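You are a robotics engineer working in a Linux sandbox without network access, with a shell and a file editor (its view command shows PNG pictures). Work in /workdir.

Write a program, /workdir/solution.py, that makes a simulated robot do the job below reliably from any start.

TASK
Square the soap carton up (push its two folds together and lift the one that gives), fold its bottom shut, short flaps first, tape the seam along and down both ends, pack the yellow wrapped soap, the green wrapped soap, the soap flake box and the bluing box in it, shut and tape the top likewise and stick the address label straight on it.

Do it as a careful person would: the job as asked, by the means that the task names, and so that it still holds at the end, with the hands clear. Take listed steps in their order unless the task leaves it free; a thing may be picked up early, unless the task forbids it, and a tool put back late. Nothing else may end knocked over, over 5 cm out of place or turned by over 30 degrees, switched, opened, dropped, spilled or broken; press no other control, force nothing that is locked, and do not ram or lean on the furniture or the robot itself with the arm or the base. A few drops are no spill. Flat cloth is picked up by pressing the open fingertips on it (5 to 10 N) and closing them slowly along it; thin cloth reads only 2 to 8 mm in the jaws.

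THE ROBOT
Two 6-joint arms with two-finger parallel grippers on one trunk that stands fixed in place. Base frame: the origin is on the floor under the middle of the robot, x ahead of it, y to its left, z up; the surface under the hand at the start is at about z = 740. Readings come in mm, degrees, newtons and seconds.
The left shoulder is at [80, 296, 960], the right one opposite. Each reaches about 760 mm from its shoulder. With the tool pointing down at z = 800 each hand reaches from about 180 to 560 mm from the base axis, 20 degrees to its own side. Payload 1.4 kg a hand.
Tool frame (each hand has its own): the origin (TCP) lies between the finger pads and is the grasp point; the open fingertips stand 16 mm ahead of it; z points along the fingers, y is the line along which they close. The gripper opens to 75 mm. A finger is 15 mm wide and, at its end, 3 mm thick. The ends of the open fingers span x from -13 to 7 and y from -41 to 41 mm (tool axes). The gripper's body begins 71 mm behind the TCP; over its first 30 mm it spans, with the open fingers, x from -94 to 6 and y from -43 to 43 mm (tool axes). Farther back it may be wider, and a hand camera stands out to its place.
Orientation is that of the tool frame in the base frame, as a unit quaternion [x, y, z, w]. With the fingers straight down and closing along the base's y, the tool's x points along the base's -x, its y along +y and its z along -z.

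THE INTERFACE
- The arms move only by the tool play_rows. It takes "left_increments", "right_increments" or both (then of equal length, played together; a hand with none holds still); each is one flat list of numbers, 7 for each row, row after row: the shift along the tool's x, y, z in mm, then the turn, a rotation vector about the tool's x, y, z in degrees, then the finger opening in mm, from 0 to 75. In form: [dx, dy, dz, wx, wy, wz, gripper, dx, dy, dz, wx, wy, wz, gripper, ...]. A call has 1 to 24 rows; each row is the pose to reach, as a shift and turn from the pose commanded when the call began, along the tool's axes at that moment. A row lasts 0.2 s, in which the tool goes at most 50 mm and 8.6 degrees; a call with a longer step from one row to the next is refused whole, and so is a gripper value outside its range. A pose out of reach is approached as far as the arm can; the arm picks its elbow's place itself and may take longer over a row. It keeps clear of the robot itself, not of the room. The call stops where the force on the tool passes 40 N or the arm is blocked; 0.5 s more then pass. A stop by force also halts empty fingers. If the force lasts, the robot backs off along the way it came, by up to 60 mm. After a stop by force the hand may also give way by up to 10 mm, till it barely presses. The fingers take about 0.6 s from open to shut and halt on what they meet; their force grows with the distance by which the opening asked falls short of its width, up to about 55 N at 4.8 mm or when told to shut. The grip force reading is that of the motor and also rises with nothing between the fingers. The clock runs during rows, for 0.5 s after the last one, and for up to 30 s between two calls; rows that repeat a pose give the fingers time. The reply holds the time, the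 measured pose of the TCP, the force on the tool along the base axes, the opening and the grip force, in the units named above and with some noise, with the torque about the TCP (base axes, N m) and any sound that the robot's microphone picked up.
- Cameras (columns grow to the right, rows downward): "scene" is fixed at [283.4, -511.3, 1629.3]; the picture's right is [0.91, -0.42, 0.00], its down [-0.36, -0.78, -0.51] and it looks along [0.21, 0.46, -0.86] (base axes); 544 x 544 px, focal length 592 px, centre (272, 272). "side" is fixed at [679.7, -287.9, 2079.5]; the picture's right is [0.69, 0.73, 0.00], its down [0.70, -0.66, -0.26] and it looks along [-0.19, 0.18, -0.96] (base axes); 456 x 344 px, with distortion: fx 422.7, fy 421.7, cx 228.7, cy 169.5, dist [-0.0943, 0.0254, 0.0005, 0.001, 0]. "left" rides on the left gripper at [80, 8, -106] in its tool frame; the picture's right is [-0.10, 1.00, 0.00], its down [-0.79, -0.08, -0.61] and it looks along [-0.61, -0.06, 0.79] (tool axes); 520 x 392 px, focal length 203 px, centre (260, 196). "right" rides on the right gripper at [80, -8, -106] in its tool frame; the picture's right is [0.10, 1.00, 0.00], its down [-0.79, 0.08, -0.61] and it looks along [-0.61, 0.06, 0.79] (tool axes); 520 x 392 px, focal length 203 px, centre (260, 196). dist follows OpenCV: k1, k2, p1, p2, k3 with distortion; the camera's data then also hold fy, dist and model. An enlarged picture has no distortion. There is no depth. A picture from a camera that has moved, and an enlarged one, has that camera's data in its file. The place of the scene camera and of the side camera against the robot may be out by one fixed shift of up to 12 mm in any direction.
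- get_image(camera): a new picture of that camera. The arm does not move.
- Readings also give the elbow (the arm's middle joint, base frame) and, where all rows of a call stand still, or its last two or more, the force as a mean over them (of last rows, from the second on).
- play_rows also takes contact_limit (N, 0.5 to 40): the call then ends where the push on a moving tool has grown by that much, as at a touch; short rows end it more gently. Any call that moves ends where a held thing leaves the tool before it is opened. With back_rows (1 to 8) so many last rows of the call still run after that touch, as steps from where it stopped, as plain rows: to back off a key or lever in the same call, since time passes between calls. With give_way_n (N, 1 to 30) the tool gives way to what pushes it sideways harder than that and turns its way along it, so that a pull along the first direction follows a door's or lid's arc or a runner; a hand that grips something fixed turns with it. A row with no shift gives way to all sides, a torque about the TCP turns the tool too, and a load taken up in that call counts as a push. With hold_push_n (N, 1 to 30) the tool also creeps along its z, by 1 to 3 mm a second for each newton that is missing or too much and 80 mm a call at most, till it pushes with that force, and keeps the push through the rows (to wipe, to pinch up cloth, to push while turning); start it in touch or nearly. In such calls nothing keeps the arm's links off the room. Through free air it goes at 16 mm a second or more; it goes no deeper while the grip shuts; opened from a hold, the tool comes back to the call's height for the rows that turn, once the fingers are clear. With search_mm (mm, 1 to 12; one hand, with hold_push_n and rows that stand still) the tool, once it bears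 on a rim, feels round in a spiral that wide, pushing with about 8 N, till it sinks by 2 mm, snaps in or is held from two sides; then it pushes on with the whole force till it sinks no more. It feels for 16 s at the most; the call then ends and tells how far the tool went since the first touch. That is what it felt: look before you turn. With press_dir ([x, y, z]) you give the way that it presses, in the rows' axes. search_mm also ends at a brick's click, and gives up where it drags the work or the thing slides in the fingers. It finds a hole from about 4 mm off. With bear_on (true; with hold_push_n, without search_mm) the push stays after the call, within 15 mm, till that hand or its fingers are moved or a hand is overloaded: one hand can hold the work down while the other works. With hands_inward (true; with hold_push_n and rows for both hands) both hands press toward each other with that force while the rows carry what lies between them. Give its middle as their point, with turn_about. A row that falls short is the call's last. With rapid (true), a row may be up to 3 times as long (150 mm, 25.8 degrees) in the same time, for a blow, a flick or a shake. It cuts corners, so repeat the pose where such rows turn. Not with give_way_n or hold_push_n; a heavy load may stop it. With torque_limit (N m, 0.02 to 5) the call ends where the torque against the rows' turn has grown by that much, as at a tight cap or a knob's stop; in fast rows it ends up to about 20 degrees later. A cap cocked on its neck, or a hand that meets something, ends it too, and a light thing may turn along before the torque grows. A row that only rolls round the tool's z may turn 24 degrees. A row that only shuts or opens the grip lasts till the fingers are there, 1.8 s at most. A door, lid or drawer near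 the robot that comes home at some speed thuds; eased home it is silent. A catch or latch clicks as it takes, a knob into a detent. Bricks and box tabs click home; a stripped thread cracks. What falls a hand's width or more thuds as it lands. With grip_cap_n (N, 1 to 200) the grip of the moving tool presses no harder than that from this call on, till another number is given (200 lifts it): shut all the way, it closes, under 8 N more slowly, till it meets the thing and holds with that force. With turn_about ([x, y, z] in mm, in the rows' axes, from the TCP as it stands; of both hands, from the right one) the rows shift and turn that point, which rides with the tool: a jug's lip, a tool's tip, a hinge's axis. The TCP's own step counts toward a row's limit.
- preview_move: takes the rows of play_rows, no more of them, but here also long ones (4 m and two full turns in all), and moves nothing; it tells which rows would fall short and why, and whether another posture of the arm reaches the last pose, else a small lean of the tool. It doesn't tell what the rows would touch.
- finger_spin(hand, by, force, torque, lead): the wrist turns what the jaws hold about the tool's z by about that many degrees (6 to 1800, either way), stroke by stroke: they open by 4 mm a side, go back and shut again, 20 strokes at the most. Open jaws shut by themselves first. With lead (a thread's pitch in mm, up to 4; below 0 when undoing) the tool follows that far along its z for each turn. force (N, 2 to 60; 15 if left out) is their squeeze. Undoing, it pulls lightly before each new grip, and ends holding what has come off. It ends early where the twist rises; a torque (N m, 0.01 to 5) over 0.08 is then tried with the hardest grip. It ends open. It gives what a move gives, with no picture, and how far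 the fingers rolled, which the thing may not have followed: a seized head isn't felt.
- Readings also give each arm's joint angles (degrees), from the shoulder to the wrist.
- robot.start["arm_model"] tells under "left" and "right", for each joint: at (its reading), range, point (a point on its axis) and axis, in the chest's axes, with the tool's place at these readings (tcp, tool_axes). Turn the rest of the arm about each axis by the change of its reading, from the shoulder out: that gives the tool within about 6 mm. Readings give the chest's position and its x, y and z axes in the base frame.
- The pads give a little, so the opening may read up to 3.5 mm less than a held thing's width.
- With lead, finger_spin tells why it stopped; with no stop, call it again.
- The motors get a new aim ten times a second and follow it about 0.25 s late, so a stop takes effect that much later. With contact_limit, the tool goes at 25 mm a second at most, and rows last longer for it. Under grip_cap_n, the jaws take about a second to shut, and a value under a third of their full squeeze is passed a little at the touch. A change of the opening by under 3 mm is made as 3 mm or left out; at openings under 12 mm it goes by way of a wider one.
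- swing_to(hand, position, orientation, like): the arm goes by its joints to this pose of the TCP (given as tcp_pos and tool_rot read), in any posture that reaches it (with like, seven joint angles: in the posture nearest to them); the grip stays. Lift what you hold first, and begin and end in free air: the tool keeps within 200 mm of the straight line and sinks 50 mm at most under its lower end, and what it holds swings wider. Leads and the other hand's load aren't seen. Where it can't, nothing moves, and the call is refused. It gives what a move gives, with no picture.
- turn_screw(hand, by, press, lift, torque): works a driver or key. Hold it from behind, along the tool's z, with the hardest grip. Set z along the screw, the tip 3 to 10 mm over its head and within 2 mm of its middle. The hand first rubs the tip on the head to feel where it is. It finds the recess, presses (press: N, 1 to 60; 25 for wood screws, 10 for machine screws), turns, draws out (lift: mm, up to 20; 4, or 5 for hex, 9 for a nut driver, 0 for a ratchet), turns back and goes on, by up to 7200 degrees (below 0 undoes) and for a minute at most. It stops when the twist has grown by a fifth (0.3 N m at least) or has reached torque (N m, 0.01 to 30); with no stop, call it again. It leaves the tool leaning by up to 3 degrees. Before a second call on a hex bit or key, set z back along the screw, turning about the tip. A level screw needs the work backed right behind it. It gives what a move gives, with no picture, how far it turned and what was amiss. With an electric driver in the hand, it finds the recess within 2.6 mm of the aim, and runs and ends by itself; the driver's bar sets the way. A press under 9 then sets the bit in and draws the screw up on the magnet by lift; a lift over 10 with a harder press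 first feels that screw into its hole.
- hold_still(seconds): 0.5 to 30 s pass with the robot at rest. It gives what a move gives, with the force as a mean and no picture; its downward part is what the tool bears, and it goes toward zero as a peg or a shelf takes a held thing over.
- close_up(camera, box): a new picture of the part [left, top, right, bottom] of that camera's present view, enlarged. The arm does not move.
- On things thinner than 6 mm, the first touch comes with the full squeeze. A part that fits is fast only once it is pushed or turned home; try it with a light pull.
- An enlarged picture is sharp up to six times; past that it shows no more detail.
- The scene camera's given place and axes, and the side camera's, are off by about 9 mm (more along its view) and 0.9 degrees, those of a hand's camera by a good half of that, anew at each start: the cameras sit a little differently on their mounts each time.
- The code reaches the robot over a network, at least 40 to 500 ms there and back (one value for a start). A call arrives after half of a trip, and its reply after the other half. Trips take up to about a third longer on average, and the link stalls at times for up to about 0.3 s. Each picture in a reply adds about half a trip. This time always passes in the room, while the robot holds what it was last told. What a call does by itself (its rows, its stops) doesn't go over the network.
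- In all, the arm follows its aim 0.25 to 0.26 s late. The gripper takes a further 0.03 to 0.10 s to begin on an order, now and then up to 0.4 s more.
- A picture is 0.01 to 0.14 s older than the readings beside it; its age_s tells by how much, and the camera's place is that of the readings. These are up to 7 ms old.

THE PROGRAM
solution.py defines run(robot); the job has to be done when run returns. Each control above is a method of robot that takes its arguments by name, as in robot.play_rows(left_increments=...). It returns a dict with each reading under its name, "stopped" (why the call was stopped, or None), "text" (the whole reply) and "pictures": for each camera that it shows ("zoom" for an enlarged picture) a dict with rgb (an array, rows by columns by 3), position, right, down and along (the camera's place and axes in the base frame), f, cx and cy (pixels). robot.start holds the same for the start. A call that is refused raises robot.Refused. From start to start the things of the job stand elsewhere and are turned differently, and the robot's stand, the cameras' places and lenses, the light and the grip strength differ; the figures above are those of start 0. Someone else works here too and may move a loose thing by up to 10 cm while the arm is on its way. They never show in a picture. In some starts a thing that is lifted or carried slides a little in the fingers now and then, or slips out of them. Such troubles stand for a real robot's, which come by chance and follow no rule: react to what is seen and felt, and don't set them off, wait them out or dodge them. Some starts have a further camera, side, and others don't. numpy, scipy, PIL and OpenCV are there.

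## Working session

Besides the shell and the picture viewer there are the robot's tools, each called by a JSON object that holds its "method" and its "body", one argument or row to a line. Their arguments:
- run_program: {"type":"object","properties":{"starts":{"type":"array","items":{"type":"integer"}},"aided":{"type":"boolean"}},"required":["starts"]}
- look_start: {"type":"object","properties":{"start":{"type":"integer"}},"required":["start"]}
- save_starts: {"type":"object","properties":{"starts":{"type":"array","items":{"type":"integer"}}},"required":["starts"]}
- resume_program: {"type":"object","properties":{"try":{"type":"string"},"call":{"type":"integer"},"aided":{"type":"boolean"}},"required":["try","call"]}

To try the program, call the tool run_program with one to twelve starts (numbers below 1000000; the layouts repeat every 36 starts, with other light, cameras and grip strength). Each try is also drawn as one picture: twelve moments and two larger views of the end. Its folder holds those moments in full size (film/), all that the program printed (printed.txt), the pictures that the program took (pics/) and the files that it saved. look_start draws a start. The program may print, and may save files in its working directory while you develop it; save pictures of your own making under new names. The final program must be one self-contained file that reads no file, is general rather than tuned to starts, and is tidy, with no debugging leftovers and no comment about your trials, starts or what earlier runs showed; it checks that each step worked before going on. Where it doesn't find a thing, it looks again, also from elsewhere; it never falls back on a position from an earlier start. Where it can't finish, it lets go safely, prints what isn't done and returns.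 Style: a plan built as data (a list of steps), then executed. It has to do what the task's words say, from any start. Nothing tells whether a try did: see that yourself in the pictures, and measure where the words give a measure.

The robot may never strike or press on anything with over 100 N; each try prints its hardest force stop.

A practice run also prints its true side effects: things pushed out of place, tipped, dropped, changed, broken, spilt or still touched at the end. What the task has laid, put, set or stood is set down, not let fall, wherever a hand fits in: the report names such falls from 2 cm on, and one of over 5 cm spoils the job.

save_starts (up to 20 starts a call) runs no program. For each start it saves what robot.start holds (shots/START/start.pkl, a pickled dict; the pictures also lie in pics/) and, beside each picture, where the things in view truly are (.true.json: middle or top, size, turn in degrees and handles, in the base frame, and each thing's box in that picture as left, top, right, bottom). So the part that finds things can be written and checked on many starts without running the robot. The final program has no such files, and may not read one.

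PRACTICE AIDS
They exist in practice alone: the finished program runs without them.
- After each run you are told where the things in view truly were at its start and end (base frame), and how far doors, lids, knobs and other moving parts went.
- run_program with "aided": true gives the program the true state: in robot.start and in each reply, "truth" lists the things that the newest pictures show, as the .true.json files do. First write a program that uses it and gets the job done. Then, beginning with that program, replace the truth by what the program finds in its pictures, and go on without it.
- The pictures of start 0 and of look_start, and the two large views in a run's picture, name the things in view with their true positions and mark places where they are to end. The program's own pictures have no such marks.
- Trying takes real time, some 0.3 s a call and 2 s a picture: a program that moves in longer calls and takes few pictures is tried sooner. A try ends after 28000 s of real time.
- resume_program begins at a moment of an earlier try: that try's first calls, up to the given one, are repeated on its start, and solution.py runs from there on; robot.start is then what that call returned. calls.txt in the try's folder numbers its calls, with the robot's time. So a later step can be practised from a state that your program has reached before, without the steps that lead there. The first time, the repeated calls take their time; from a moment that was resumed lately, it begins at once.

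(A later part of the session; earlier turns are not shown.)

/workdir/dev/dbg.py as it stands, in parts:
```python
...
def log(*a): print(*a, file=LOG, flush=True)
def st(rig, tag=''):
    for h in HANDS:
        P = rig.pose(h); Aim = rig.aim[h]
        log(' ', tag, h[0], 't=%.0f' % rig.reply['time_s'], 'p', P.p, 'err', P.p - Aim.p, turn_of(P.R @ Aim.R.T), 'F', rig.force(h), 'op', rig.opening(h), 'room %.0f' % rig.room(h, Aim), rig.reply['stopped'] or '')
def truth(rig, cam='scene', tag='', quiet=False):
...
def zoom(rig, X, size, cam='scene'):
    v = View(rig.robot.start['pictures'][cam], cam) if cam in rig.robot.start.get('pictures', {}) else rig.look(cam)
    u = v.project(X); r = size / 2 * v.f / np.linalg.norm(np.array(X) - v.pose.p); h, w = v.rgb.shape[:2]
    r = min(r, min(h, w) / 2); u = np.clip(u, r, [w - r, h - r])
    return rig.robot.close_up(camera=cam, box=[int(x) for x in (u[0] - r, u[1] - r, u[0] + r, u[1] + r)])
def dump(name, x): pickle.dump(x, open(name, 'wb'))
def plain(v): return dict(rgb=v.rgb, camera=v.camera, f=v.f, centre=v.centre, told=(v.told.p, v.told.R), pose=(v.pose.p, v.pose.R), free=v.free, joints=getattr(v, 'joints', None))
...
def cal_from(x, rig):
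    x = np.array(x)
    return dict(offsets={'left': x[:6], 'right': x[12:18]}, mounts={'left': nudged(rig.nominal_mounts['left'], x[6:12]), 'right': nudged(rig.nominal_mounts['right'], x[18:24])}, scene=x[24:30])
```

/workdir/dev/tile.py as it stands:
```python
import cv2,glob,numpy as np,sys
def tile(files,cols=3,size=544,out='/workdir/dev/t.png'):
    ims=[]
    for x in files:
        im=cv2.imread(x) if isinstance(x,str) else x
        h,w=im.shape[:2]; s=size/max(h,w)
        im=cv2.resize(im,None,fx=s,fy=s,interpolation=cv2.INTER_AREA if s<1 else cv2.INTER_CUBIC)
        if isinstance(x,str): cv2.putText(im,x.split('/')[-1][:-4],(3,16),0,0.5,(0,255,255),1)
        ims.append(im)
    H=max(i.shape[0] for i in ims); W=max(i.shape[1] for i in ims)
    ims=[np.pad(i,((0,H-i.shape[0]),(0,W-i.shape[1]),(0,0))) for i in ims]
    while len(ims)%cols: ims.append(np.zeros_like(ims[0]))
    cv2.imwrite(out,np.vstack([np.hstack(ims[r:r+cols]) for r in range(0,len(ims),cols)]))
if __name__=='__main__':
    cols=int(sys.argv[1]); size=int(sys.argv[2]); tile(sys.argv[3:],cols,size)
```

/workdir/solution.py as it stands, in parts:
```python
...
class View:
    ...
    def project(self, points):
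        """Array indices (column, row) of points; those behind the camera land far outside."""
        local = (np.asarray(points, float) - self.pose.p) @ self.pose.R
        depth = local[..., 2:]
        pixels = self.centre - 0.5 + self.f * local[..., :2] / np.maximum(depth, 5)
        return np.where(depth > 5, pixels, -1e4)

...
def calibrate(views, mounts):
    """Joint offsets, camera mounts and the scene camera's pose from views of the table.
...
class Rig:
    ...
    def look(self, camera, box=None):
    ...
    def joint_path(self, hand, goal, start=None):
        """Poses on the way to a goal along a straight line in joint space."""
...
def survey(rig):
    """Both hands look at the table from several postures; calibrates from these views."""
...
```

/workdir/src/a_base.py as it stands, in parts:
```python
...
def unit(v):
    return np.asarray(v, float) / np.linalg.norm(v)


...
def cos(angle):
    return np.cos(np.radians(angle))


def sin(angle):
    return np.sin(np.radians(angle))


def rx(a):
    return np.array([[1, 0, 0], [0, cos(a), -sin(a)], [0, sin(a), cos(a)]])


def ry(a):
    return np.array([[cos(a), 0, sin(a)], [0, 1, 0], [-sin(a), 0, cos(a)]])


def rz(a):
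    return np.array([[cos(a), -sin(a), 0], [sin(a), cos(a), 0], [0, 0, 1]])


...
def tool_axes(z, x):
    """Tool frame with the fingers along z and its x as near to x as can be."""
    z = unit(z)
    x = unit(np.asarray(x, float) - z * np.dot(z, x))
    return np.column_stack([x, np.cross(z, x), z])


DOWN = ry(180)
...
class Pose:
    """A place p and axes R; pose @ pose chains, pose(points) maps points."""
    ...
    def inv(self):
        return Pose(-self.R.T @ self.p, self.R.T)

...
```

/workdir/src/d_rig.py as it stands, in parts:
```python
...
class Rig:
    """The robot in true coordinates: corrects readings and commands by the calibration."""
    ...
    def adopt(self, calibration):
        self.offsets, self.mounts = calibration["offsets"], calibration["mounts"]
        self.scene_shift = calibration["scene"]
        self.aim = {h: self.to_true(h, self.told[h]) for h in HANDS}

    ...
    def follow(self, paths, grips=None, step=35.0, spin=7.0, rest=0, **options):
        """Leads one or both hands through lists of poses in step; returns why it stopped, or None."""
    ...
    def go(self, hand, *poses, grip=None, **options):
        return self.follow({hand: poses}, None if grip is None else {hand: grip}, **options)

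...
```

View /workdir/dev/t.png

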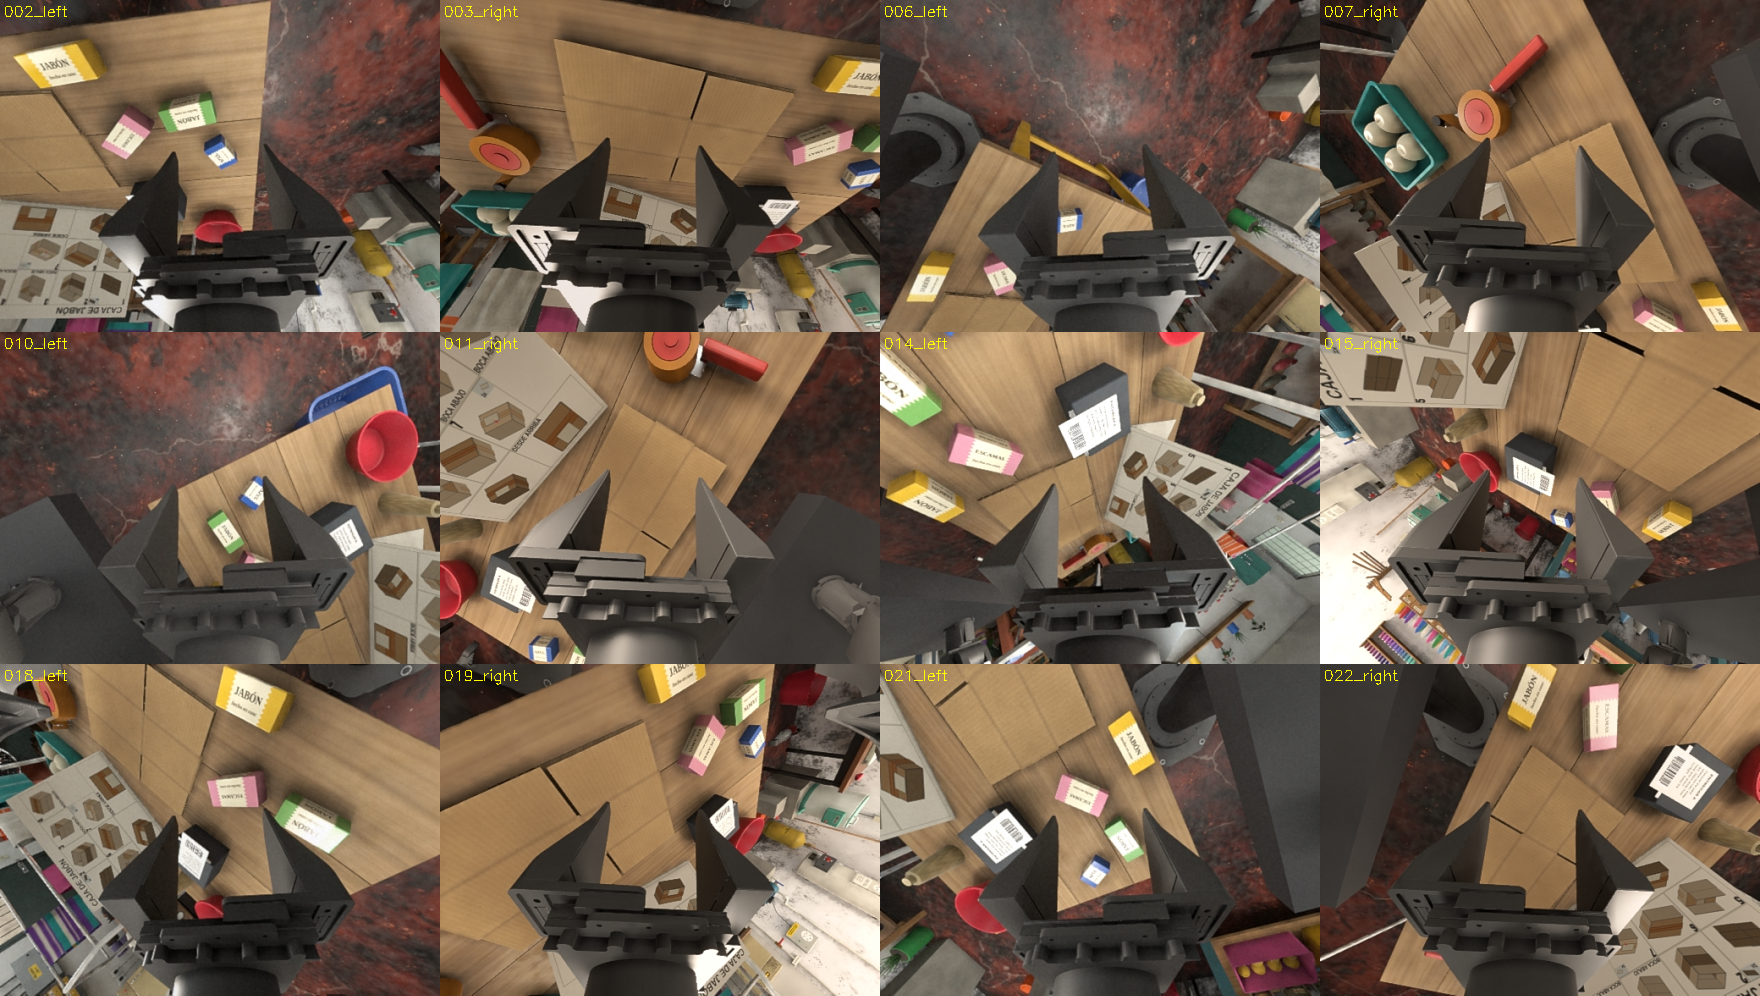

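```bash
cd /workdir; cat >> dev/dbg.py <<'E'
CAL={0:[-1.4, -0.46, -0.05, -1.85, -2.83, -2.9, -3.0, 1.21, -1.38, -0.13, -0.18, -0.0, 0.72, -0.78, -0.12, -3.34, 0.33, -4.19, 6.71, -1.41, -2.65, 0.43, -0.16, 0.05, -1.81, -10.08, 18.84, 0.26, 0.29, 0.59],
9:[0.38, -0.94, 0.37, -1.96, 1.23, 0.87, 6.01, 0.67, -4.61, -0.06, -0.37, -0.25, 0.19, -0.71, 0.02, -1.29, 1.16, -0.73, -0.11, 5.57, -6.93, 0.11, 0.2, 0.24, 10.43, -8.74, 1.06, -0.35, -0.16, 0.19]}
def dev_rig(robot,n):
    rig=Rig(robot); rig.adopt(cal_from(CAL[n],rig)); return rig
E
cat > dev/e5.py <<'E'
def run(robot):
    rig=dev_rig(robot,0)
    C=Pose((400,-65,740))
    L=lambda v,z,t=-10: C@Pose((0,v,z),rx(t)@DOWN)
    rig.follow({'left':[L(140,150),L(140,30)],'right':[L(-310,150,20),L(-310,30,20)]},{'left':0,'right':0})
    st(rig)
    for h,P in(('left',L(140,5)),('right',L(-310,5,20))):
        rig.go(h,P,step=3,contact_limit=6); st(rig,'touch'); log(rig.reply['text'][:300])
    rig.follow({'left':[L(128,17)],'right':[L(-302,16,20)]},step=5); st(rig,'in'); truth(rig)
    def arc(th):
        k=min(1,th/40)
        return L(-120-173*cos(th)-4+ -3*k,3+173*sin(th)+8*(1-k)-8*k,20-20*min(1,th/70))
    a=2
    for b in (6,12,25,45,70,90,110):
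        rig.go('right',*[arc(t) for t in np.linspace(a,b,6)[1:]],step=8); a=b
        st(rig,f'th{b}'); truth(rig)
    zoom(rig,(400,-65,830),450)
    rig.go('right',*[arc(t) for t in np.linspace(a,80,6)[1:]],step=8);truth(rig)
    rig.go('right',*[arc(t) for t in np.linspace(80,50,6)[1:]],step=8);truth(rig)
    rig.go('right',L(-330,200,0));truth(rig)
    rig.reply=robot.hold_still(seconds=10);truth(rig)
E
./mk dev/e5.py
```

```text
13:38:06
```

{"method": "run_program", "body": {
  "starts": [0],
  "aided": true
}}

```text
start 0: the program ran to its end; ended at 56 s after 28 calls; force stops 0; side effects: none; picture: runs/009_start0/film.png
truly, at the start (base frame, mm): soap carton middle [400.0, -65.0, 742.0], turned -90.0 degrees; wrapped soap middle [345.0, 318.0, 759.0], turned -5.0 degrees; soap carton inside top [355.0, -65.0, 828.0], turned -90.0 degrees; wrapped soap middle [252.0, 228.0, 759.0], turned -19.0 degrees; soap flake box middle [425.0, 140.0, 759.0], turned 0.0 degrees; bluing box middle [449.0, 272.0, 756.0], turned -96.0 degrees; address label middle [545.0, 195.0, 815.0], turned -90.0 degrees; soap carton left bottom flap middle [310.0, -30.0, 749.0], turned to 0.0 degrees (shut 90.0, open 0.0); soap carton front bottom flap middle [306.0, -65.0, 742.0], turned to 0.0 degrees (shut 90.0, open 0.0); soap carton left wall middle [400.0, -30.0, 749.0], turned to 2.0 degrees (shut 90.0, open 0.0); soap carton left top flap middle [490.0, -30.0, 749.0], turned to 0.0 degrees (shut 90.0, open 0.0); soap carton back bottom flap middle [306.0, -235.0, 752.0], turned to 0.0 degrees (shut 90.0, open 0.0); soap carton front top flap middle [494.0, -65.0, 742.0], turned to 0.0 degrees (shut 90.0, open 0.0); soap carton back wall middle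 [400.0, -235.0, 752.0], turned to 178.0 degrees (shut 90.0, open 0.0); soap carton right bottom flap middle [310.0, -270.0, 745.0], turned to -0.0 degrees (shut 90.0, open 0.0); label feeder middle [571.0, 195.0, 777.0], turned -90.0 degrees
truly, at the end (base frame, mm): soap carton middle [400.0, -65.0, 742.0], turned -90.0 degrees; wrapped soap middle [345.0, 318.0, 759.0], turned -5.0 degrees; soap carton inside top [355.0, -65.0, 828.0], turned -90.0 degrees; wrapped soap middle [252.0, 228.0, 759.0], turned -19.0 degrees; soap flake box middle [425.0, 140.0, 759.0], turned 0.0 degrees; bluing box middle [449.0, 272.0, 756.0], turned -96.0 degrees; address label middle [545.0, 195.0, 815.0], turned -90.0 degrees; soap carton left wall middle [400.0, -30.0, 749.0], turned to 2.0 degrees (shut 90.0, open 0.0); soap carton left bottom flap middle [310.0, -30.0, 749.0], turned to 0.0 degrees (shut 90.0, open 0.0); soap carton left top flap middle [490.0, -30.0, 749.0], turned to 0.0 degrees (shut 90.0, open 0.0); soap carton front bottom flap middle [306.0, -65.0, 742.0], turned to 0.0 degrees (shut 90.0, open 0.0); soap carton front top flap middle [494.0, -65.0, 742.0], turned to 0.0 degrees (shut 90.0, open 0.0); red tape gun middle [409.0, -486.0, 769.0], turned 10.0 degrees; label feeder middle [571.0, 195.0, 777.0], turned -90.0 degrees; soap carton right bottom flap middle [310.0, -270.0, 745.0], turned to -0.0 degrees (shut 90.0, open 0.0); soap carton back wall middle [400.0, -235.0, 752.0], turned to 178.0 degrees (shut 90.0, open 0.0)
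truly, parts that move: soap carton left bottom flap turns from 90 (shut) to 0 (open) degrees: 0 at the start, 0 to 0 on the way, 0 at the end; soap carton front bottom flap turns from 90 (shut) to 0 (open) degrees: 0 at the start, 0 to 0 on the way, 0 at the end; soap carton left wall turns from 90 (shut) to 0 (open) degrees: 2 at the start, 2 to 2 on the way, 2 at the end; soap carton left top flap turns from 90 (shut) to 0 (open) degrees: 0 at the start, 0 to 0 on the way, 0 at the end; soap carton back bottom flap turns from 90 (shut) to 0 (open) degrees: 0 at the start, 0 to 0 on the way, 0 at the end; soap carton front top flap turns from 90 (shut) to 0 (open) degrees: 0 at the start, 0 to 0 on the way, 0 at the end; soap carton back wall turns from 90 (shut) to 0 (open) degrees: 178 at the start, 178 to 178 on the way, 178 at the end; soap carton right bottom flap turns from 90 (shut) to 0 (open) degrees: -0 at the start, -0 to -0 on the way, -0 at the end
```

```bash
cd /workdir; R=$(ls -d runs/* | tail -1); cat $R/log.txt | cut -c1-230; python3 dev/tile.py 4 440 $(ls $R/pics/*{scene,zoom}.png | sort | tail -12)
```

```text
   l t=4 p [404.9  74.  775.8] err [ 4.9 -1.   5.8] [ 0.4 -0.9 -0.3] F [ 0.2 -0.2  2.4] op 0.0 room 47 
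   r t=4 p [ 401.4 -377.   775.5] err [ 1.4 -2.   5.5] [-0.8 -0.4 -0.5] F [ 0.2 -0.8  2. ] op 0.0 room 37 
  touch l t=7 p [403.2  75.4 756.6] err [ 3.2  0.4 11.6] [ 0.4 -0.7 -0.3] F [-0.5  1.7  5.5] op 0.0 room 51 
  touch r t=7 p [ 401.1 -376.9  775.5] err [ 1.1 -1.9  5.5] [-0.8 -0.4 -0.5] F [0.2 0.  1.5] op 0.0 room 37 
time_s: 6.7
left_tcp_pos: [396.0, 75.3, 754.9]
left_tool_rot: [-0.012, 0.998, -0.055, 0.003]
left_ft_force: [-0.5, 1.7, 5.5]
left_moment: [0.07, -0.02, 0.0]
left_opening: 0.0
left_gripper_force: 40.5
left_joint angles: [28.5, 48.4, 0.0, 89.4, 38.8, 84.7, 30.1]
left_elbow: [251.0, 196.1, 1135.3]
righ
  touch l t=9 p [403.2  75.3 756.6] err [ 3.2  0.3 11.6] [ 0.4 -0.7 -0.3] F [0.3 0.5 4.4] op 0.0 room 51 
  touch r t=9 p [ 401.9 -378.1  756.2] err [ 1.9 -3.1 11.2] [-0.8 -0.4 -0.6] F [-2.   0.   6.1] op 0.0 room 41 
time_s: 9.4
left_tcp_pos: [396.0, 75.2, 754.9]
left_tool_rot: [-0.012, 0.998, -0.055, 0.003]
left_ft_force: [0.3, 0.5, 4.4]
left_moment: [0.11, 0.04, -0.04]
left_opening: 0.0
left_gripper_force: 41.0
left_joint angles: [28.5, 48.4, 0.0, 89.4, 38.8, 84.7, 30.1]
left_elbow: [251.0, 196.1, 1135.3]
righ
  in l t=11 p [401.9  65.5 759.8] err [1.9 2.5 2.8] [ 0.2 -0.7 -0.4] F [-3.7  2.3  0.8] op 0.0 room 48 
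  in r t=11 p [ 401.5 -375.5  757. ] err [ 1.5 -8.5  1. ] [-1.  -0.5 -0.4] F [ 3.4 -3.   1.1] op 0.0 room 40 
TRUTH  [400.0, -65.0, 742.0] -90.0 0 {'bbf': 0.0, 'btf': 0.0, 'back wall': 178.0, 'fbf': 0.0, 'ftf': 0.0, 'lbf': 0.0, 'ltf': 0.0, 'left wall': 2.0}
  th6 l t=14 p [402.   65.4 759.7] err [2.  2.4 2.7] [ 0.2 -0.7 -0.4] F [-3.5  1.8 -0.5] op 0.0 room 48 
  th6 r t=14 p [ 399.8 -363.3  761.5] err [-0.2 -1.8 -5.1] [-0.  -0.1  0. ] F [ 3.1 -1.6 -2.2] op 0.0 room 40 
TRUTH  [400.0, -65.0, 742.0] -90.0 0 {'bbf': 0.0, 'back wall': 178.0, 'fbf': 0.0, 'ftf': 0.0, 'lbf': 0.0, 'ltf': 0.0, 'left wall': 2.0, 'rbf': -0.0}
  th12 l t=16 p [402.   65.2 759.7] err [2.  2.2 2.7] [ 0.2 -0.7 -0.4] F [-3.1  1.5  0.4] op 0.0 room 48 
  th12 r t=16 p [ 400.6 -360.4  778.6] err [ 0.6 -1.3 -3.6] [ 0.2 -0.1  0.3] F [ 4.9 -2.3 -1.4] op 0.0 room 38 
TRUTH  [400.0, -65.0, 742.0] -90.0 0 {'bbf': 0.0, 'back wall': 178.0, 'fbf': 0.0, 'ftf': 0.0, 'lbf': 0.0, 'ltf': 0.0, 'left wall': 2.0, 'rbf': -0.0}
  th25 l t=18 p [402.1  65.1 759.8] err [2.1 2.1 2.8] [ 0.1 -0.7 -0.4] F [-3.6  1.5  0.5] op 0.0 room 48 
  th25 r t=18 p [ 401.1 -349.6  810.5] err [ 1.1 -1.9 -3.7] [ 0.3 -0.3  0.2] F [ 3.2 -1.3 -1.2] op 0.0 room 35 
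TRUTH  [400.0, -65.0, 742.0] -90.0 0 {'bbf': 0.0, 'btf': 0.0, 'back wall': 178.0, 'fbf': 0.0, 'ftf': 0.0, 'lbf': 0.0, 'ltf': 0.0, 'left wall': 2.0}
  th45 l t=22 p [402.1  64.9 759.4] err [2.1 1.9 2.4] [ 0.1 -0.7 -0.4] F [-2.4  2.1  1.4] op 0.0 room 48 
  th45 r t=22 p [ 397.2 -314.7  849.5] err [-2.8 -0.3 -7.8] [0.5 0.9 0.3] F [-0.1  0.1 -2.8] op 0.0 room 29 
TRUTH  [400.0, -65.0, 742.0] -90.0 0 {'bbf': 0.0, 'back wall': 178.0, 'fbf': 0.0, 'ftf': 0.0, 'lbf': 0.0, 'ltf': 0.0, 'left wall': 2.0, 'rbf': -0.0, 'right wall': 2.0}
  th70 l t=25 p [402.1  64.7 759.4] err [2.1 1.7 2.4] [ 0.1 -0.7 -0.4] F [-3.1  2.   0.4] op 0.0 room 48 
  th70 r t=25 p [ 397.4 -252.7  891. ] err [-2.6 -1.5 -6.6] [0.4 1.  0.2] F [-0.3 -0.1 -1.6] op 0.0 room 21 
TRUTH  [400.0, -65.0, 742.0] -90.0 0 {'bbf': 0.0, 'back wall': 178.0, 'fbf': 0.0, 'ftf': 0.0, 'lbf': 0.0, 'ltf': 0.0, 'left wall': 2.0, 'rbf': -0.0, 'right wall': 2.0}
  th90 l t=29 p [402.2  64.5 759.4] err [2.2 1.5 2.4] [ 0.1 -0.7 -0.4] F [-2.6  1.4  0.3] op 0.0 room 48 
  th90 r t=29 p [ 398.  -193.9  908.6] err [-2.  -1.9  0.6] [ 0.4 -0.2  0. ] F [-2.7 -0.6 -0.2] op 0.0 room 18 
TRUTH  [400.0, -65.0, 742.0] -90.0 0 {'bbf': 0.0, 'btf': 0.0, 'back wall': 178.0, 'fbf': 0.0, 'ftf': 0.0, 'lbf': 0.0, 'ltf': 0.0, 'left wall': 2.0, 'right wall': 2.0}
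  th110 l t=32 p [402.3  64.4 759.4] err [2.3 1.4 2.4] [ 0.1 -0.8 -0.5] F [-2.6  1.4  1.3] op 0.0 room 48 
  th110 r t=32 p [ 399.  -135.   898.7] err [-1.  -2.2  1.2] [0.2 0.  0.2] F [-3.8 -2.4 -0.8] op 0.0 room 17 
TRUTH  [400.0, -65.0, 742.0] -90.0 0 {'bbf': 0.0, 'btf': 0.0, 'back wall': 178.0, 'fbf': 0.0, 'ftf': 0.0, 'lbf': 0.0, 'ltf': 0.0, 'left wall': 2.0, 'right wall': 2.0}
TRUTH  [400.0, -65.0, 742.0] -90.0 0 {'bbf': 0.0, 'back wall': 178.0, 'fbf': 0.0, 'ftf': 0.0, 'lbf': 0.0, 'ltf': 0.0, 'left wall': 2.0, 'rbf': -0.0, 'right wall': 2.0}
TRUTH  [400.0, -65.0, 742.0] -90.0 0 {'bbf': 0.0, 'back wall': 178.0, 'fbf': 0.0, 'ftf': 0.0, 'lbf': 0.0, 'ltf': 0.0, 'left wall': 2.0, 'rbf': -0.0, 'right wall': 2.0}
TRUTH  [400.0, -65.0, 742.0] -90.0 0 {'bbf': 0.0, 'back wall': 178.0, 'fbf': 0.0, 'ftf': 0.0, 'lbf': 0.0, 'ltf': 0.0, 'left wall': 2.0}
TRUTH  [400.0, -65.0, 742.0] -90.0 0 {'bbf': 0.0, 'back wall': 178.0, 'fbf': 0.0, 'ftf': 0.0, 'lbf': 0.0, 'ltf': 0.0, 'left wall': 2.0}
```

View /workdir/dev/t.png

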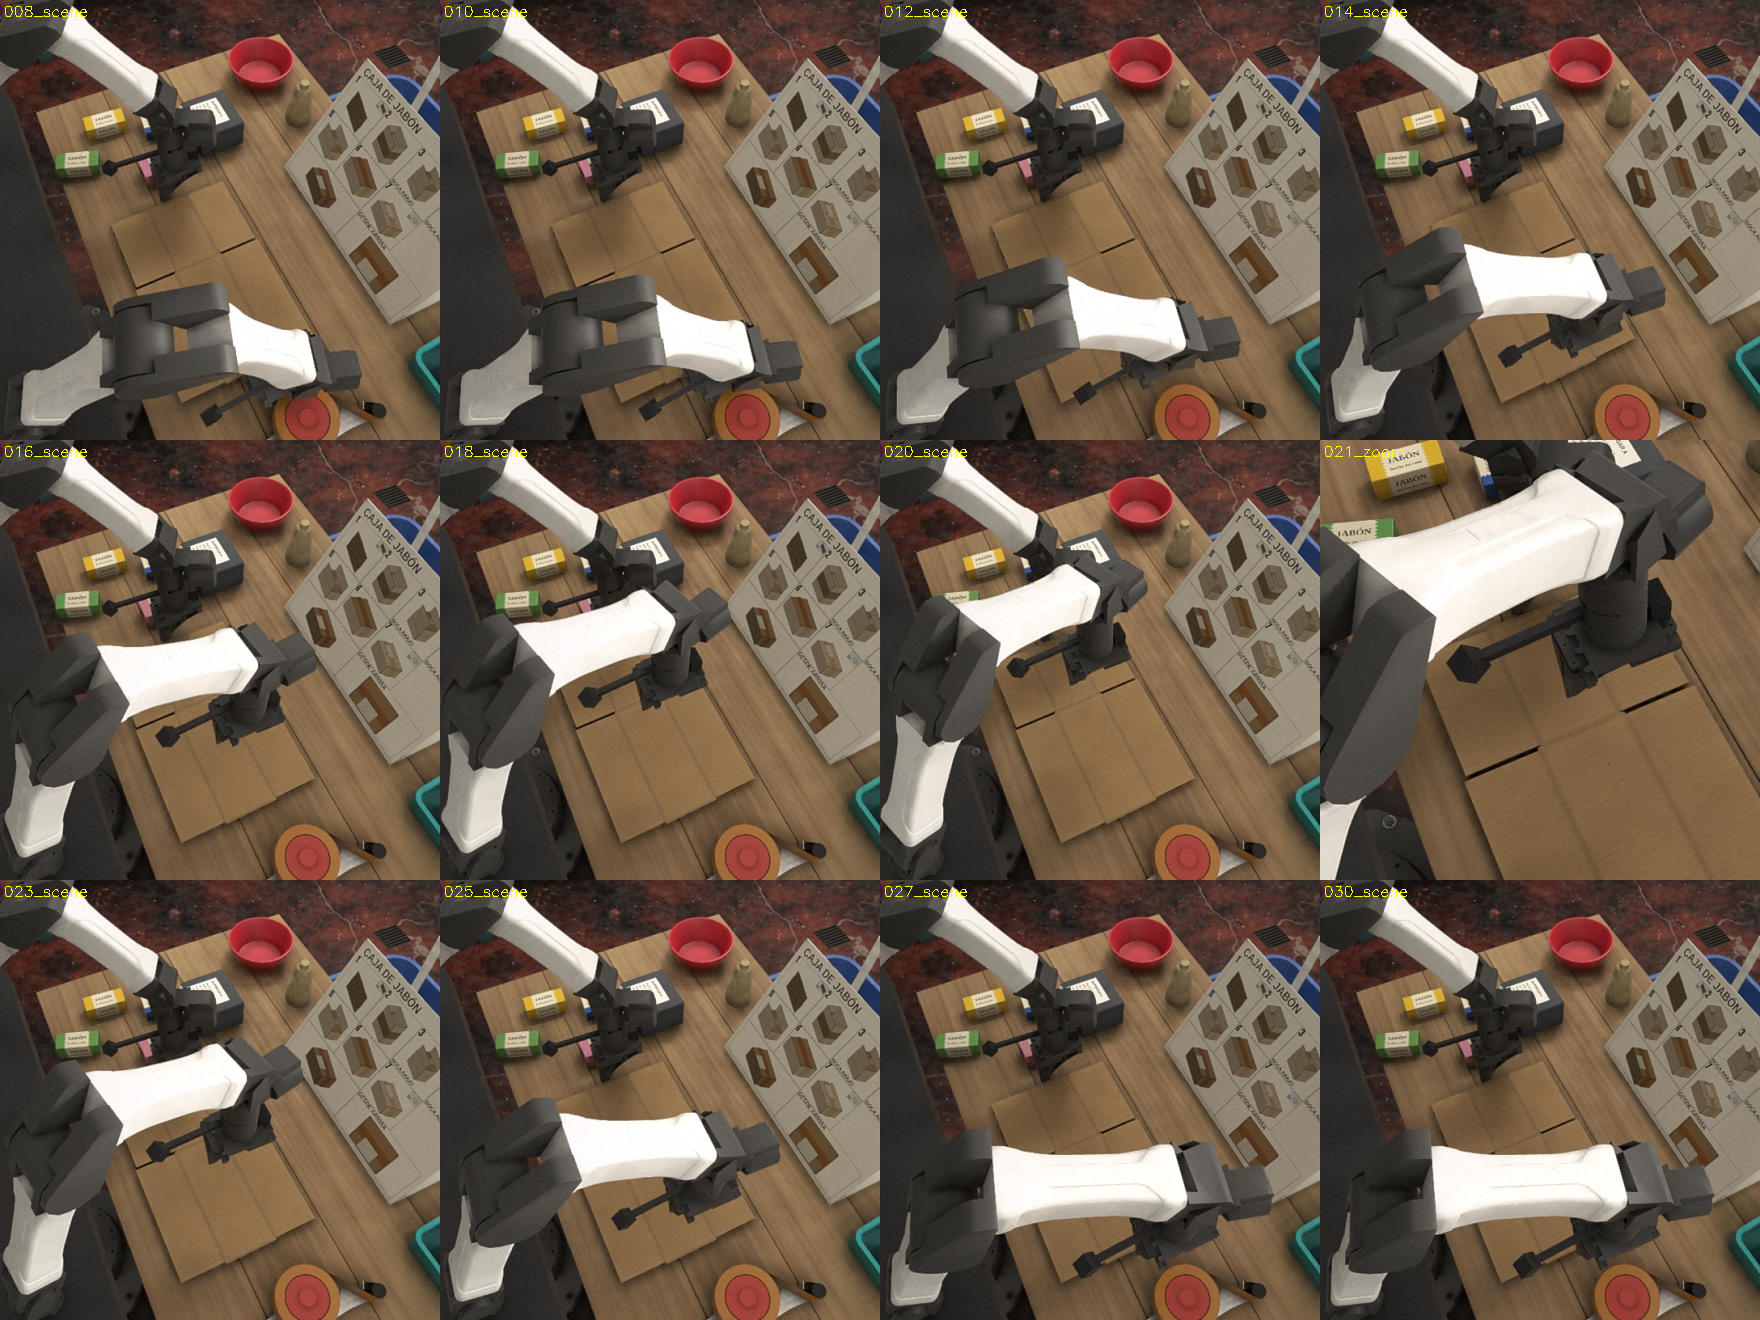

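```bash
cd /workdir; cat > dev/e5.py <<'E'
def run(robot):
    rig=dev_rig(robot,0)
    C=Pose((400,-65,740))
    L=lambda v,z,t=-10: C@Pose((0,v,z),rx(t)@DOWN)
    rig.follow({'left':[L(140,150),L(140,14)],'right':[L(-310,150,25),L(-310,13,25)]},{'left':0,'right':0})
    rig.follow({'left':[L(120,14)],'right':[L(-290,13,25)]},step=5); st(rig,'in'); truth(rig)
    rig.follow({'left':[L(112,14)],'right':[L(-280,13,25)]},step=5); st(rig,'in'); truth(rig,'right')
    def arc(th):
        k=min(1,th/40)
        return L(-120-173*cos(th)+12*(1-k)-3*k,3+173*sin(th)+4*(1-k)-8*k,25-25*min(1,th/70))
    a=2
    for b in (6,12,25,45,70,90,110):
        rig.go('right',*[arc(t) for t in np.linspace(a,b,6)[1:]],step=8); a=b
        st(rig,f'th{b}'); truth(rig,'side')
    zoom(rig,(400,-65,830),450)
    rig.go('right',*[arc(t) for t in np.linspace(a,80,6)[1:]],step=8);truth(rig)
    rig.go('right',*[arc(t) for t in np.linspace(80,50,6)[1:]],step=8);truth(rig)
    rig.go('right',L(-330,200,0));truth(rig)
    rig.reply=robot.hold_still(seconds=10);truth(rig)
E
./mk dev/e5.py; cat > last <<'E'
#!/bin/bash
# usage: last cols size pattern n [start]
cd /workdir; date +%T; R=$(ls -d runs/*_start${5:-*} | tail -1); echo $R; cut -c1-220 $R/log.txt | tail -${N:-60}
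[ -n "$1" ] && python3 dev/tile.py $1 $2 $(ls $R/pics/*.png | grep -E "$3" | sort | tail -$4)
exit 0
E
chmod +x last
```

```text
13:39:52
```

{"method": "run_program", "body": {
  "starts": [0],
  "aided": true
}}

```text
start 0: the program ran to its end; ended at 53 s after 28 calls; force stops 0; side effects: soap carton left is still touched; picture: runs/010_start0/film.png
truly, at the start (base frame, mm): soap carton middle [400.0, -65.0, 742.0], turned -90.0 degrees; wrapped soap middle [345.0, 318.0, 759.0], turned -5.0 degrees; soap carton inside top [355.0, -65.0, 828.0], turned -90.0 degrees; wrapped soap middle [252.0, 228.0, 759.0], turned -19.0 degrees; soap flake box middle [425.0, 140.0, 759.0], turned 0.0 degrees; bluing box middle [449.0, 272.0, 756.0], turned -96.0 degrees; address label middle [545.0, 195.0, 815.0], turned -90.0 degrees; soap carton left bottom flap middle [310.0, -30.0, 749.0], turned to 0.0 degrees (shut 90.0, open 0.0); soap carton front bottom flap middle [306.0, -65.0, 742.0], turned to 0.0 degrees (shut 90.0, open 0.0); soap carton left wall middle [400.0, -30.0, 749.0], turned to 2.0 degrees (shut 90.0, open 0.0); soap carton left top flap middle [490.0, -30.0, 749.0], turned to 0.0 degrees (shut 90.0, open 0.0); soap carton back bottom flap middle [306.0, -235.0, 752.0], turned to 0.0 degrees (shut 90.0, open 0.0); soap carton front top flap middle [494.0, -65.0, 742.0], turned to 0.0 degrees (shut 90.0, open 0.0); soap carton back wall middle [400.0, -235.0, 752.0], turned to 178.0 degrees (shut 90.0, open 0.0); soap carton right bottom flap middle [310.0, -270.0, 745.0], turned to -0.0 degrees (shut 90.0, open 0.0); label feeder middle [571.0, 195.0, 777.0], turned -90.0 degrees
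truly, at the end (base frame, mm): soap carton middle [398.0, -68.0, 742.0], turned -91.0 degrees; wrapped soap middle [345.0, 318.0, 759.0], turned -5.0 degrees; soap carton inside top [353.0, -68.0, 828.0], turned -91.0 degrees; wrapped soap middle [252.0, 228.0, 759.0], turned -19.0 degrees; soap flake box middle [425.0, 140.0, 759.0], turned 0.0 degrees; bluing box middle [449.0, 272.0, 756.0], turned -96.0 degrees; address label middle [545.0, 195.0, 815.0], turned -90.0 degrees; soap carton left wall middle [398.0, -25.0, 781.0], turned to 24.7 degrees (shut 90.0, open 0.0); soap carton left bottom flap middle [308.0, -24.0, 781.0], turned to 0.0 degrees (shut 90.0, open 0.0); soap carton left top flap middle [488.0, -26.0, 780.0], turned to 1.0 degrees (shut 90.0, open 0.0); soap carton front bottom flap middle [304.0, -67.0, 742.0], turned to 0.1 degrees (shut 90.0, open 0.0); soap carton front top flap middle [492.0, -69.0, 742.0], turned to 0.2 degrees (shut 90.0, open 0.0); red tape gun middle [409.0, -486.0, 769.0], turned 10.0 degrees; soap carton right wall middle [396.0, -266.0, 777.0], turned to 24.6 degrees (shut 90.0, open 0.0); soap carton back wall middle [396.0, -222.0, 817.0], turned to 155.4 degrees (shut 90.0, open 0.0); soap carton right bottom flap middle [306.0, -265.0, 777.0], turned to -0.0 degrees (shut 90.0, open 0.0)
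truly, parts that move: soap carton left bottom flap turns from 90 (shut) to 0 (open) degrees: 0 at the start, 0 to 0 on the way, 0 at the end; soap carton front bottom flap turns from 90 (shut) to 0 (open) degrees: 0 at the start, 0 to 0.1 on the way, 0.1 at the end; soap carton left wall turns from 90 (shut) to 0 (open) degrees: 2 at the start, 2 to 82.6 on the way, 24.7 at the end; soap carton left top flap turns from 90 (shut) to 0 (open) degrees: 0 at the start, 0 to 4.4 on the way, 1 at the end; soap carton back bottom flap turns from 90 (shut) to 0 (open) degrees: 0 at the start, 0 to 0 on the way, 0 at the end; soap carton front top flap turns from 90 (shut) to 0 (open) degrees: 0 at the start, 0 to 0.2 on the way, 0.2 at the end; soap carton back wall turns from 90 (shut) to 0 (open) degrees: 178 at the start, 97.4 to 178 on the way, 155.4 at the end; soap carton right bottom flap turns from 90 (shut) to 0 (open) degrees: -0 at the start, -0 to -0 on the way, -0 at the end
```

```bash
cd /workdir; ./last 4 400 . 12
```

```text
13:41:46
runs/010_start0
  in l t=6 p [401.9  58.5 757. ] err [1.9 3.5 3. ] [ 0.4 -0.8 -0.4] F [-3.7  3.9  1.6] op 0.0 room 48 
  in r t=6 p [ 402.3 -368.1  756.4] err [  2.3 -13.1   3.4] [-1.3 -0.8 -0.2] F [ 2.5 -5.6  1.3] op 0.0 room 39 
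TRUTH  [400.0, -65.0, 742.0] -90.0 0 {'bbf': 0.0, 'btf': 0.0, 'back wall': 178.0, 'fbf': 0.0, 'ftf': 0.0, 'lbf': 0.0, 'ltf': 0.0, 'left wall': 2.0}
  in l t=8 p [400.7  55.4 757. ] err [0.7 8.4 3. ] [ 0.8 -0.2 -0.3] F [-5.3  6.   2. ] op 0.0 room 47 
  in r t=8 p [ 403.1 -363.   756.6] err [  3.1 -18.    3.6] [-2.  -1.  -0.2] F [ 2.1 -7.4  3. ] op 0.0 room 40 
TRUTH  [399.0, -68.0, 742.0] -90.0 0 {'bbf': 0.0, 'back wall': 178.0, 'fbf': 0.0, 'lbf': 0.0, 'ltf': 0.0, 'left wall': 2.0, 'rbf': -0.0, 'right wall': 2.0}
  th6 l t=10 p [400.7  55.5 757.2] err [0.7 8.5 3.2] [ 1.  -0.  -0.2] F [-3.1  4.9  1.8] op 0.0 room 47 
  th6 r t=10 p [ 402.1 -362.2  757. ] err [  2.1 -14.9  -6.3] [-2.2 -0.8  0.2] F [ 3.7 -5.  -1.6] op 0.0 room 39 
TRUTH  [399.0, -68.0, 742.0] -90.0 0 {'bbf': 0.0, 'back wall': 178.0, 'fbf': 0.0, 'lbf': 0.0, 'ltf': 0.0, 'left wall': 2.0, 'rbf': -0.0, 'right wall': 2.0}
  th12 l t=13 p [400.5  56.  757.1] err [0.5 9.  3.1] [ 1.2 -0.  -0.2] F [-2.9  4.8  2.2] op 0.0 room 47 
  th12 r t=13 p [ 402.4 -360.8  770.9] err [  2.4 -14.1  -8.5] [-2.  -0.8  0.6] F [ 2.5 -3.9 -3.4] op 0.0 room 38 
TRUTH  [399.0, -67.0, 746.0] -90.0 2 {'bbf': 0.0, 'back wall': 178.0, 'fbf': 0.0, 'lbf': 0.0, 'ltf': 0.0, 'left wall': 2.0, 'rbf': -0.0, 'right wall': 2.0}
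  th25 l t=15 p [400.5  56.5 757. ] err [0.5 9.5 3. ] [ 1.5 -0.  -0.3] F [-3.   4.   1.9] op 0.0 room 47 
  th25 r t=15 p [ 402.2 -356.1  806.1] err [  2.2 -16.9  -6.5] [-2.8 -0.8  0.4] F [ 0.9 -4.6 -0.8] op 0.0 room 34 
TRUTH  [399.0, -66.0, 756.0] -90.0 7 {'bbf': 0.0, 'back wall': 178.0, 'fbf': 0.0, 'lbf': 0.0, 'ltf': 0.0, 'left wall': 2.0, 'rbf': -0.0, 'right wall': 2.0}
  th45 l t=18 p [400.5  58.1 757. ] err [ 0.5 11.1  3. ] [ 1.8 -0.  -0.2] F [-2.6  3.2  3.3] op 0.0 room 47 
  th45 r t=18 p [ 400.6 -343.8  850.7] err [  0.6 -33.4  -6.6] [-6.5 -0.3  0.7] F [-0.7 -8.2 -0.5] op 0.0 room 29 
TRUTH  [399.0, -63.0, 769.0] -90.0 13 {'bbf': 0.0, 'back wall': 178.0, 'fbf': 0.0, 'ftf': 0.0, 'lbf': 0.0, 'ltf': 0.0, 'left wall': 2.0, 'rbf': -0.0, 'right wall': 2.0}
  th70 l t=22 p [400.6  60.9 756.9] err [ 0.6 13.9  2.9] [ 2.4 -0.  -0. ] F [-0.8  5.2  3. ] op 0.0 room 47 
  th70 r t=22 p [ 397.4 -318.8  907.7] err [ -2.6 -71.6  10.2] [-14.7   0.5   1. ] F [  0.5 -15.6   5.3] op 0.0 room 21 
TRUTH  [398.0, -55.0, 786.0] -90.0 21 {'bbf': 0.0, 'back wall': 178.0, 'fbf': 0.0, 'ftf': 0.0, 'lbf': 0.0, 'ltf': 0.0, 'left wall': 2.0, 'rbf': -0.0, 'right wall': 2.0}
  th90 l t=25 p [401.1  65.9 756.9] err [ 1.1 18.9  2.9] [3.5 0.1 0.1] F [-0.3  5.2  3.2] op 0.0 room 47 
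  th90 r t=25 p [ 389.8 -295.1  940.3] err [ -10.2 -107.1   32.3] [-21.7   1.    0.5] F [ -3.6 -24.7   9.8] op 0.0 room 18 
TRUTH  [396.0, -46.0, 795.0] -91.0 27 {'bbf': 0.0, 'back wall': 177.9, 'fbf': 0.0, 'ftf': 0.0, 'lbf': 0.0, 'ltf': 0.0, 'left wall': 2.1, 'rbf': -0.0, 'right wall': 2.1}
  th110 l t=29 p [401.2  76.4 758. ] err [ 1.2 29.4  4. ] [5.4 0.4 0.3] F [-0.9 11.1  3.5] op 0.0 room 47 
  th110 r t=29 p [ 391.5 -211.5  921.8] err [ -8.5 -82.7  24.2] [-19.1   0.9   2. ] F [ -0.4 -18.2   8. ] op 0.0 room 17 
TRUTH  [397.0, -61.0, 742.0] -92.0 0 {'bbf': 0.0, 'btf': 0.3, 'back wall': 97.5, 'lbf': -0.0, 'ltf': 4.4, 'left wall': 82.6, 'rbf': -0.0, 'rtf': -0.0, 'right wall': 82.5}
TRUTH  [397.0, -61.0, 742.0] -92.0 0 {'bbf': 0.0, 'back wall': 107.9, 'fbf': 0.1, 'lbf': -0.0, 'ltf': 1.5, 'left wall': 72.2, 'rbf': -0.0, 'rtf': -0.0, 'right wall': 72.2}
TRUTH  [398.0, -64.0, 742.0] -91.0 0 {'bbf': 0.0, 'back wall': 131.8, 'fbf': 0.1, 'lbf': -0.0, 'ltf': 1.4, 'left wall': 48.2, 'rbf': -0.0, 'rtf': -0.0, 'right wall': 48.2}
TRUTH  [398.0, -67.0, 742.0] -91.0 0 {'back wall': 155.3, 'fbf': 0.1, 'ftf': 0.2, 'lbf': -0.0, 'ltf': 1.0, 'left wall': 24.7, 'rbf': -0.0, 'right wall': 24.7}
TRUTH  [398.0, -68.0, 742.0] -91.0 0 {'back wall': 155.4, 'fbf': 0.1, 'ftf': 0.2, 'lbf': 0.0, 'ltf': 1.0, 'left wall': 24.7, 'rbf': -0.0, 'right wall': 24.6}
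```

View /workdir/dev/t.png

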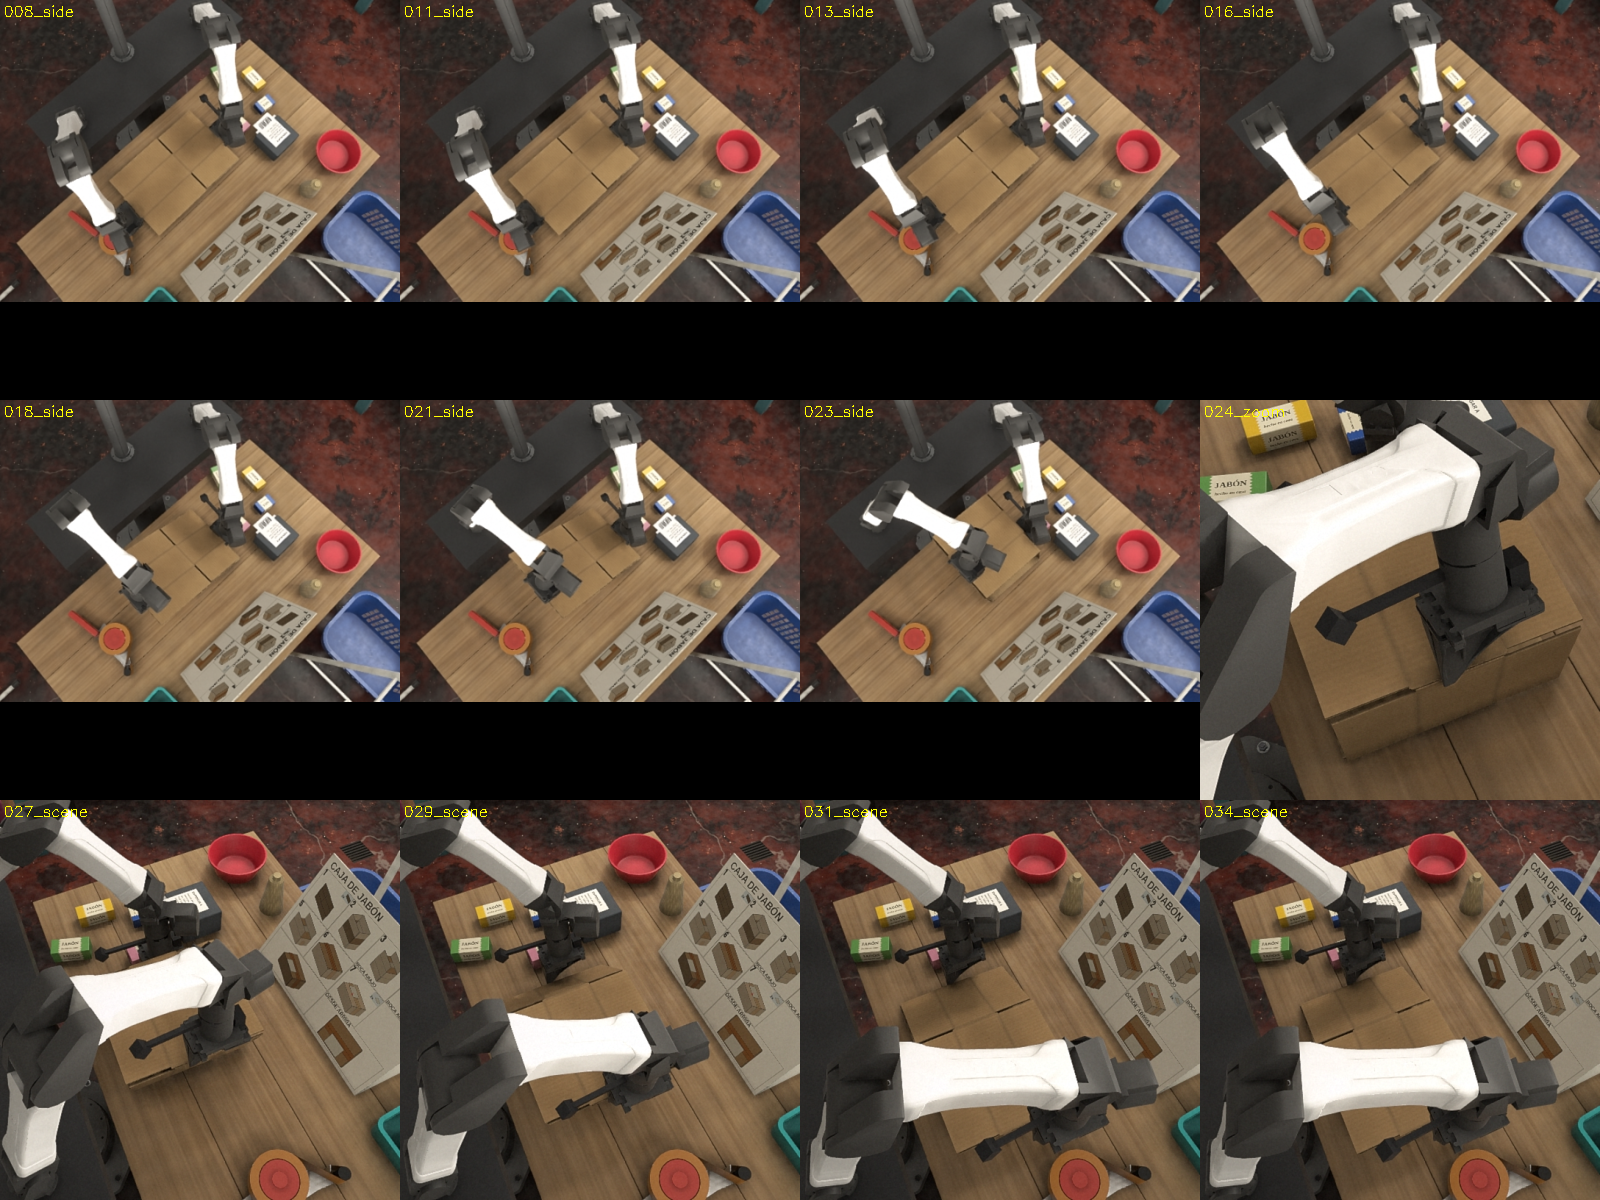

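```bash
cd /workdir
cat > dev/e6.py <<'E'
def cam_pose(rig,h,eye,target,right):
    z=unit(np.array(target,float)-eye); R=tool_axes(z,right)
    return Pose(eye,R)@rig.mounts[h].inv()
def run(robot):
    rig=dev_rig(robot,0); V=[]
    for p,R in [((420,-490,880),ry(18)@DOWN),((520,-490,860),ry(10)@DOWN),((300,-500,860),ry(15)@DOWN),((470,-440,830),rz(-90)@DOWN),((500,-520,840),rz(80)@DOWN),((350,-470,830),rz(-90)@DOWN)]:
        P=Pose(p,R); rig.go('right',*rig.joint_path('right',P),rest=2); st(rig)
        v=rig.look('right'); V.append(plain(v)); z=rig.look('right',(130,0,390,196)); V.append(plain(z))
    D=truth(rig,'right'); log(D.get('red tape gun'),[k for k in D])
    for p,R in [((500,195,880),ry(-10)@DOWN),((520,220,850),rz(-70)@DOWN)]:
        P=Pose(p,R); rig.go('left',*rig.joint_path('left',P),rest=2); st(rig)
        v=rig.look('left'); V.append(plain(v)); u=v.project((520,195,815)); z=rig.look('left',(u[0]-100,max(0,u[1]-75),u[0]+100,max(0,u[1]-75)+150)); V.append(plain(z))
    dump('v.pkl',V)
E
./mk dev/e6.py
```

```text
13:42:36
```

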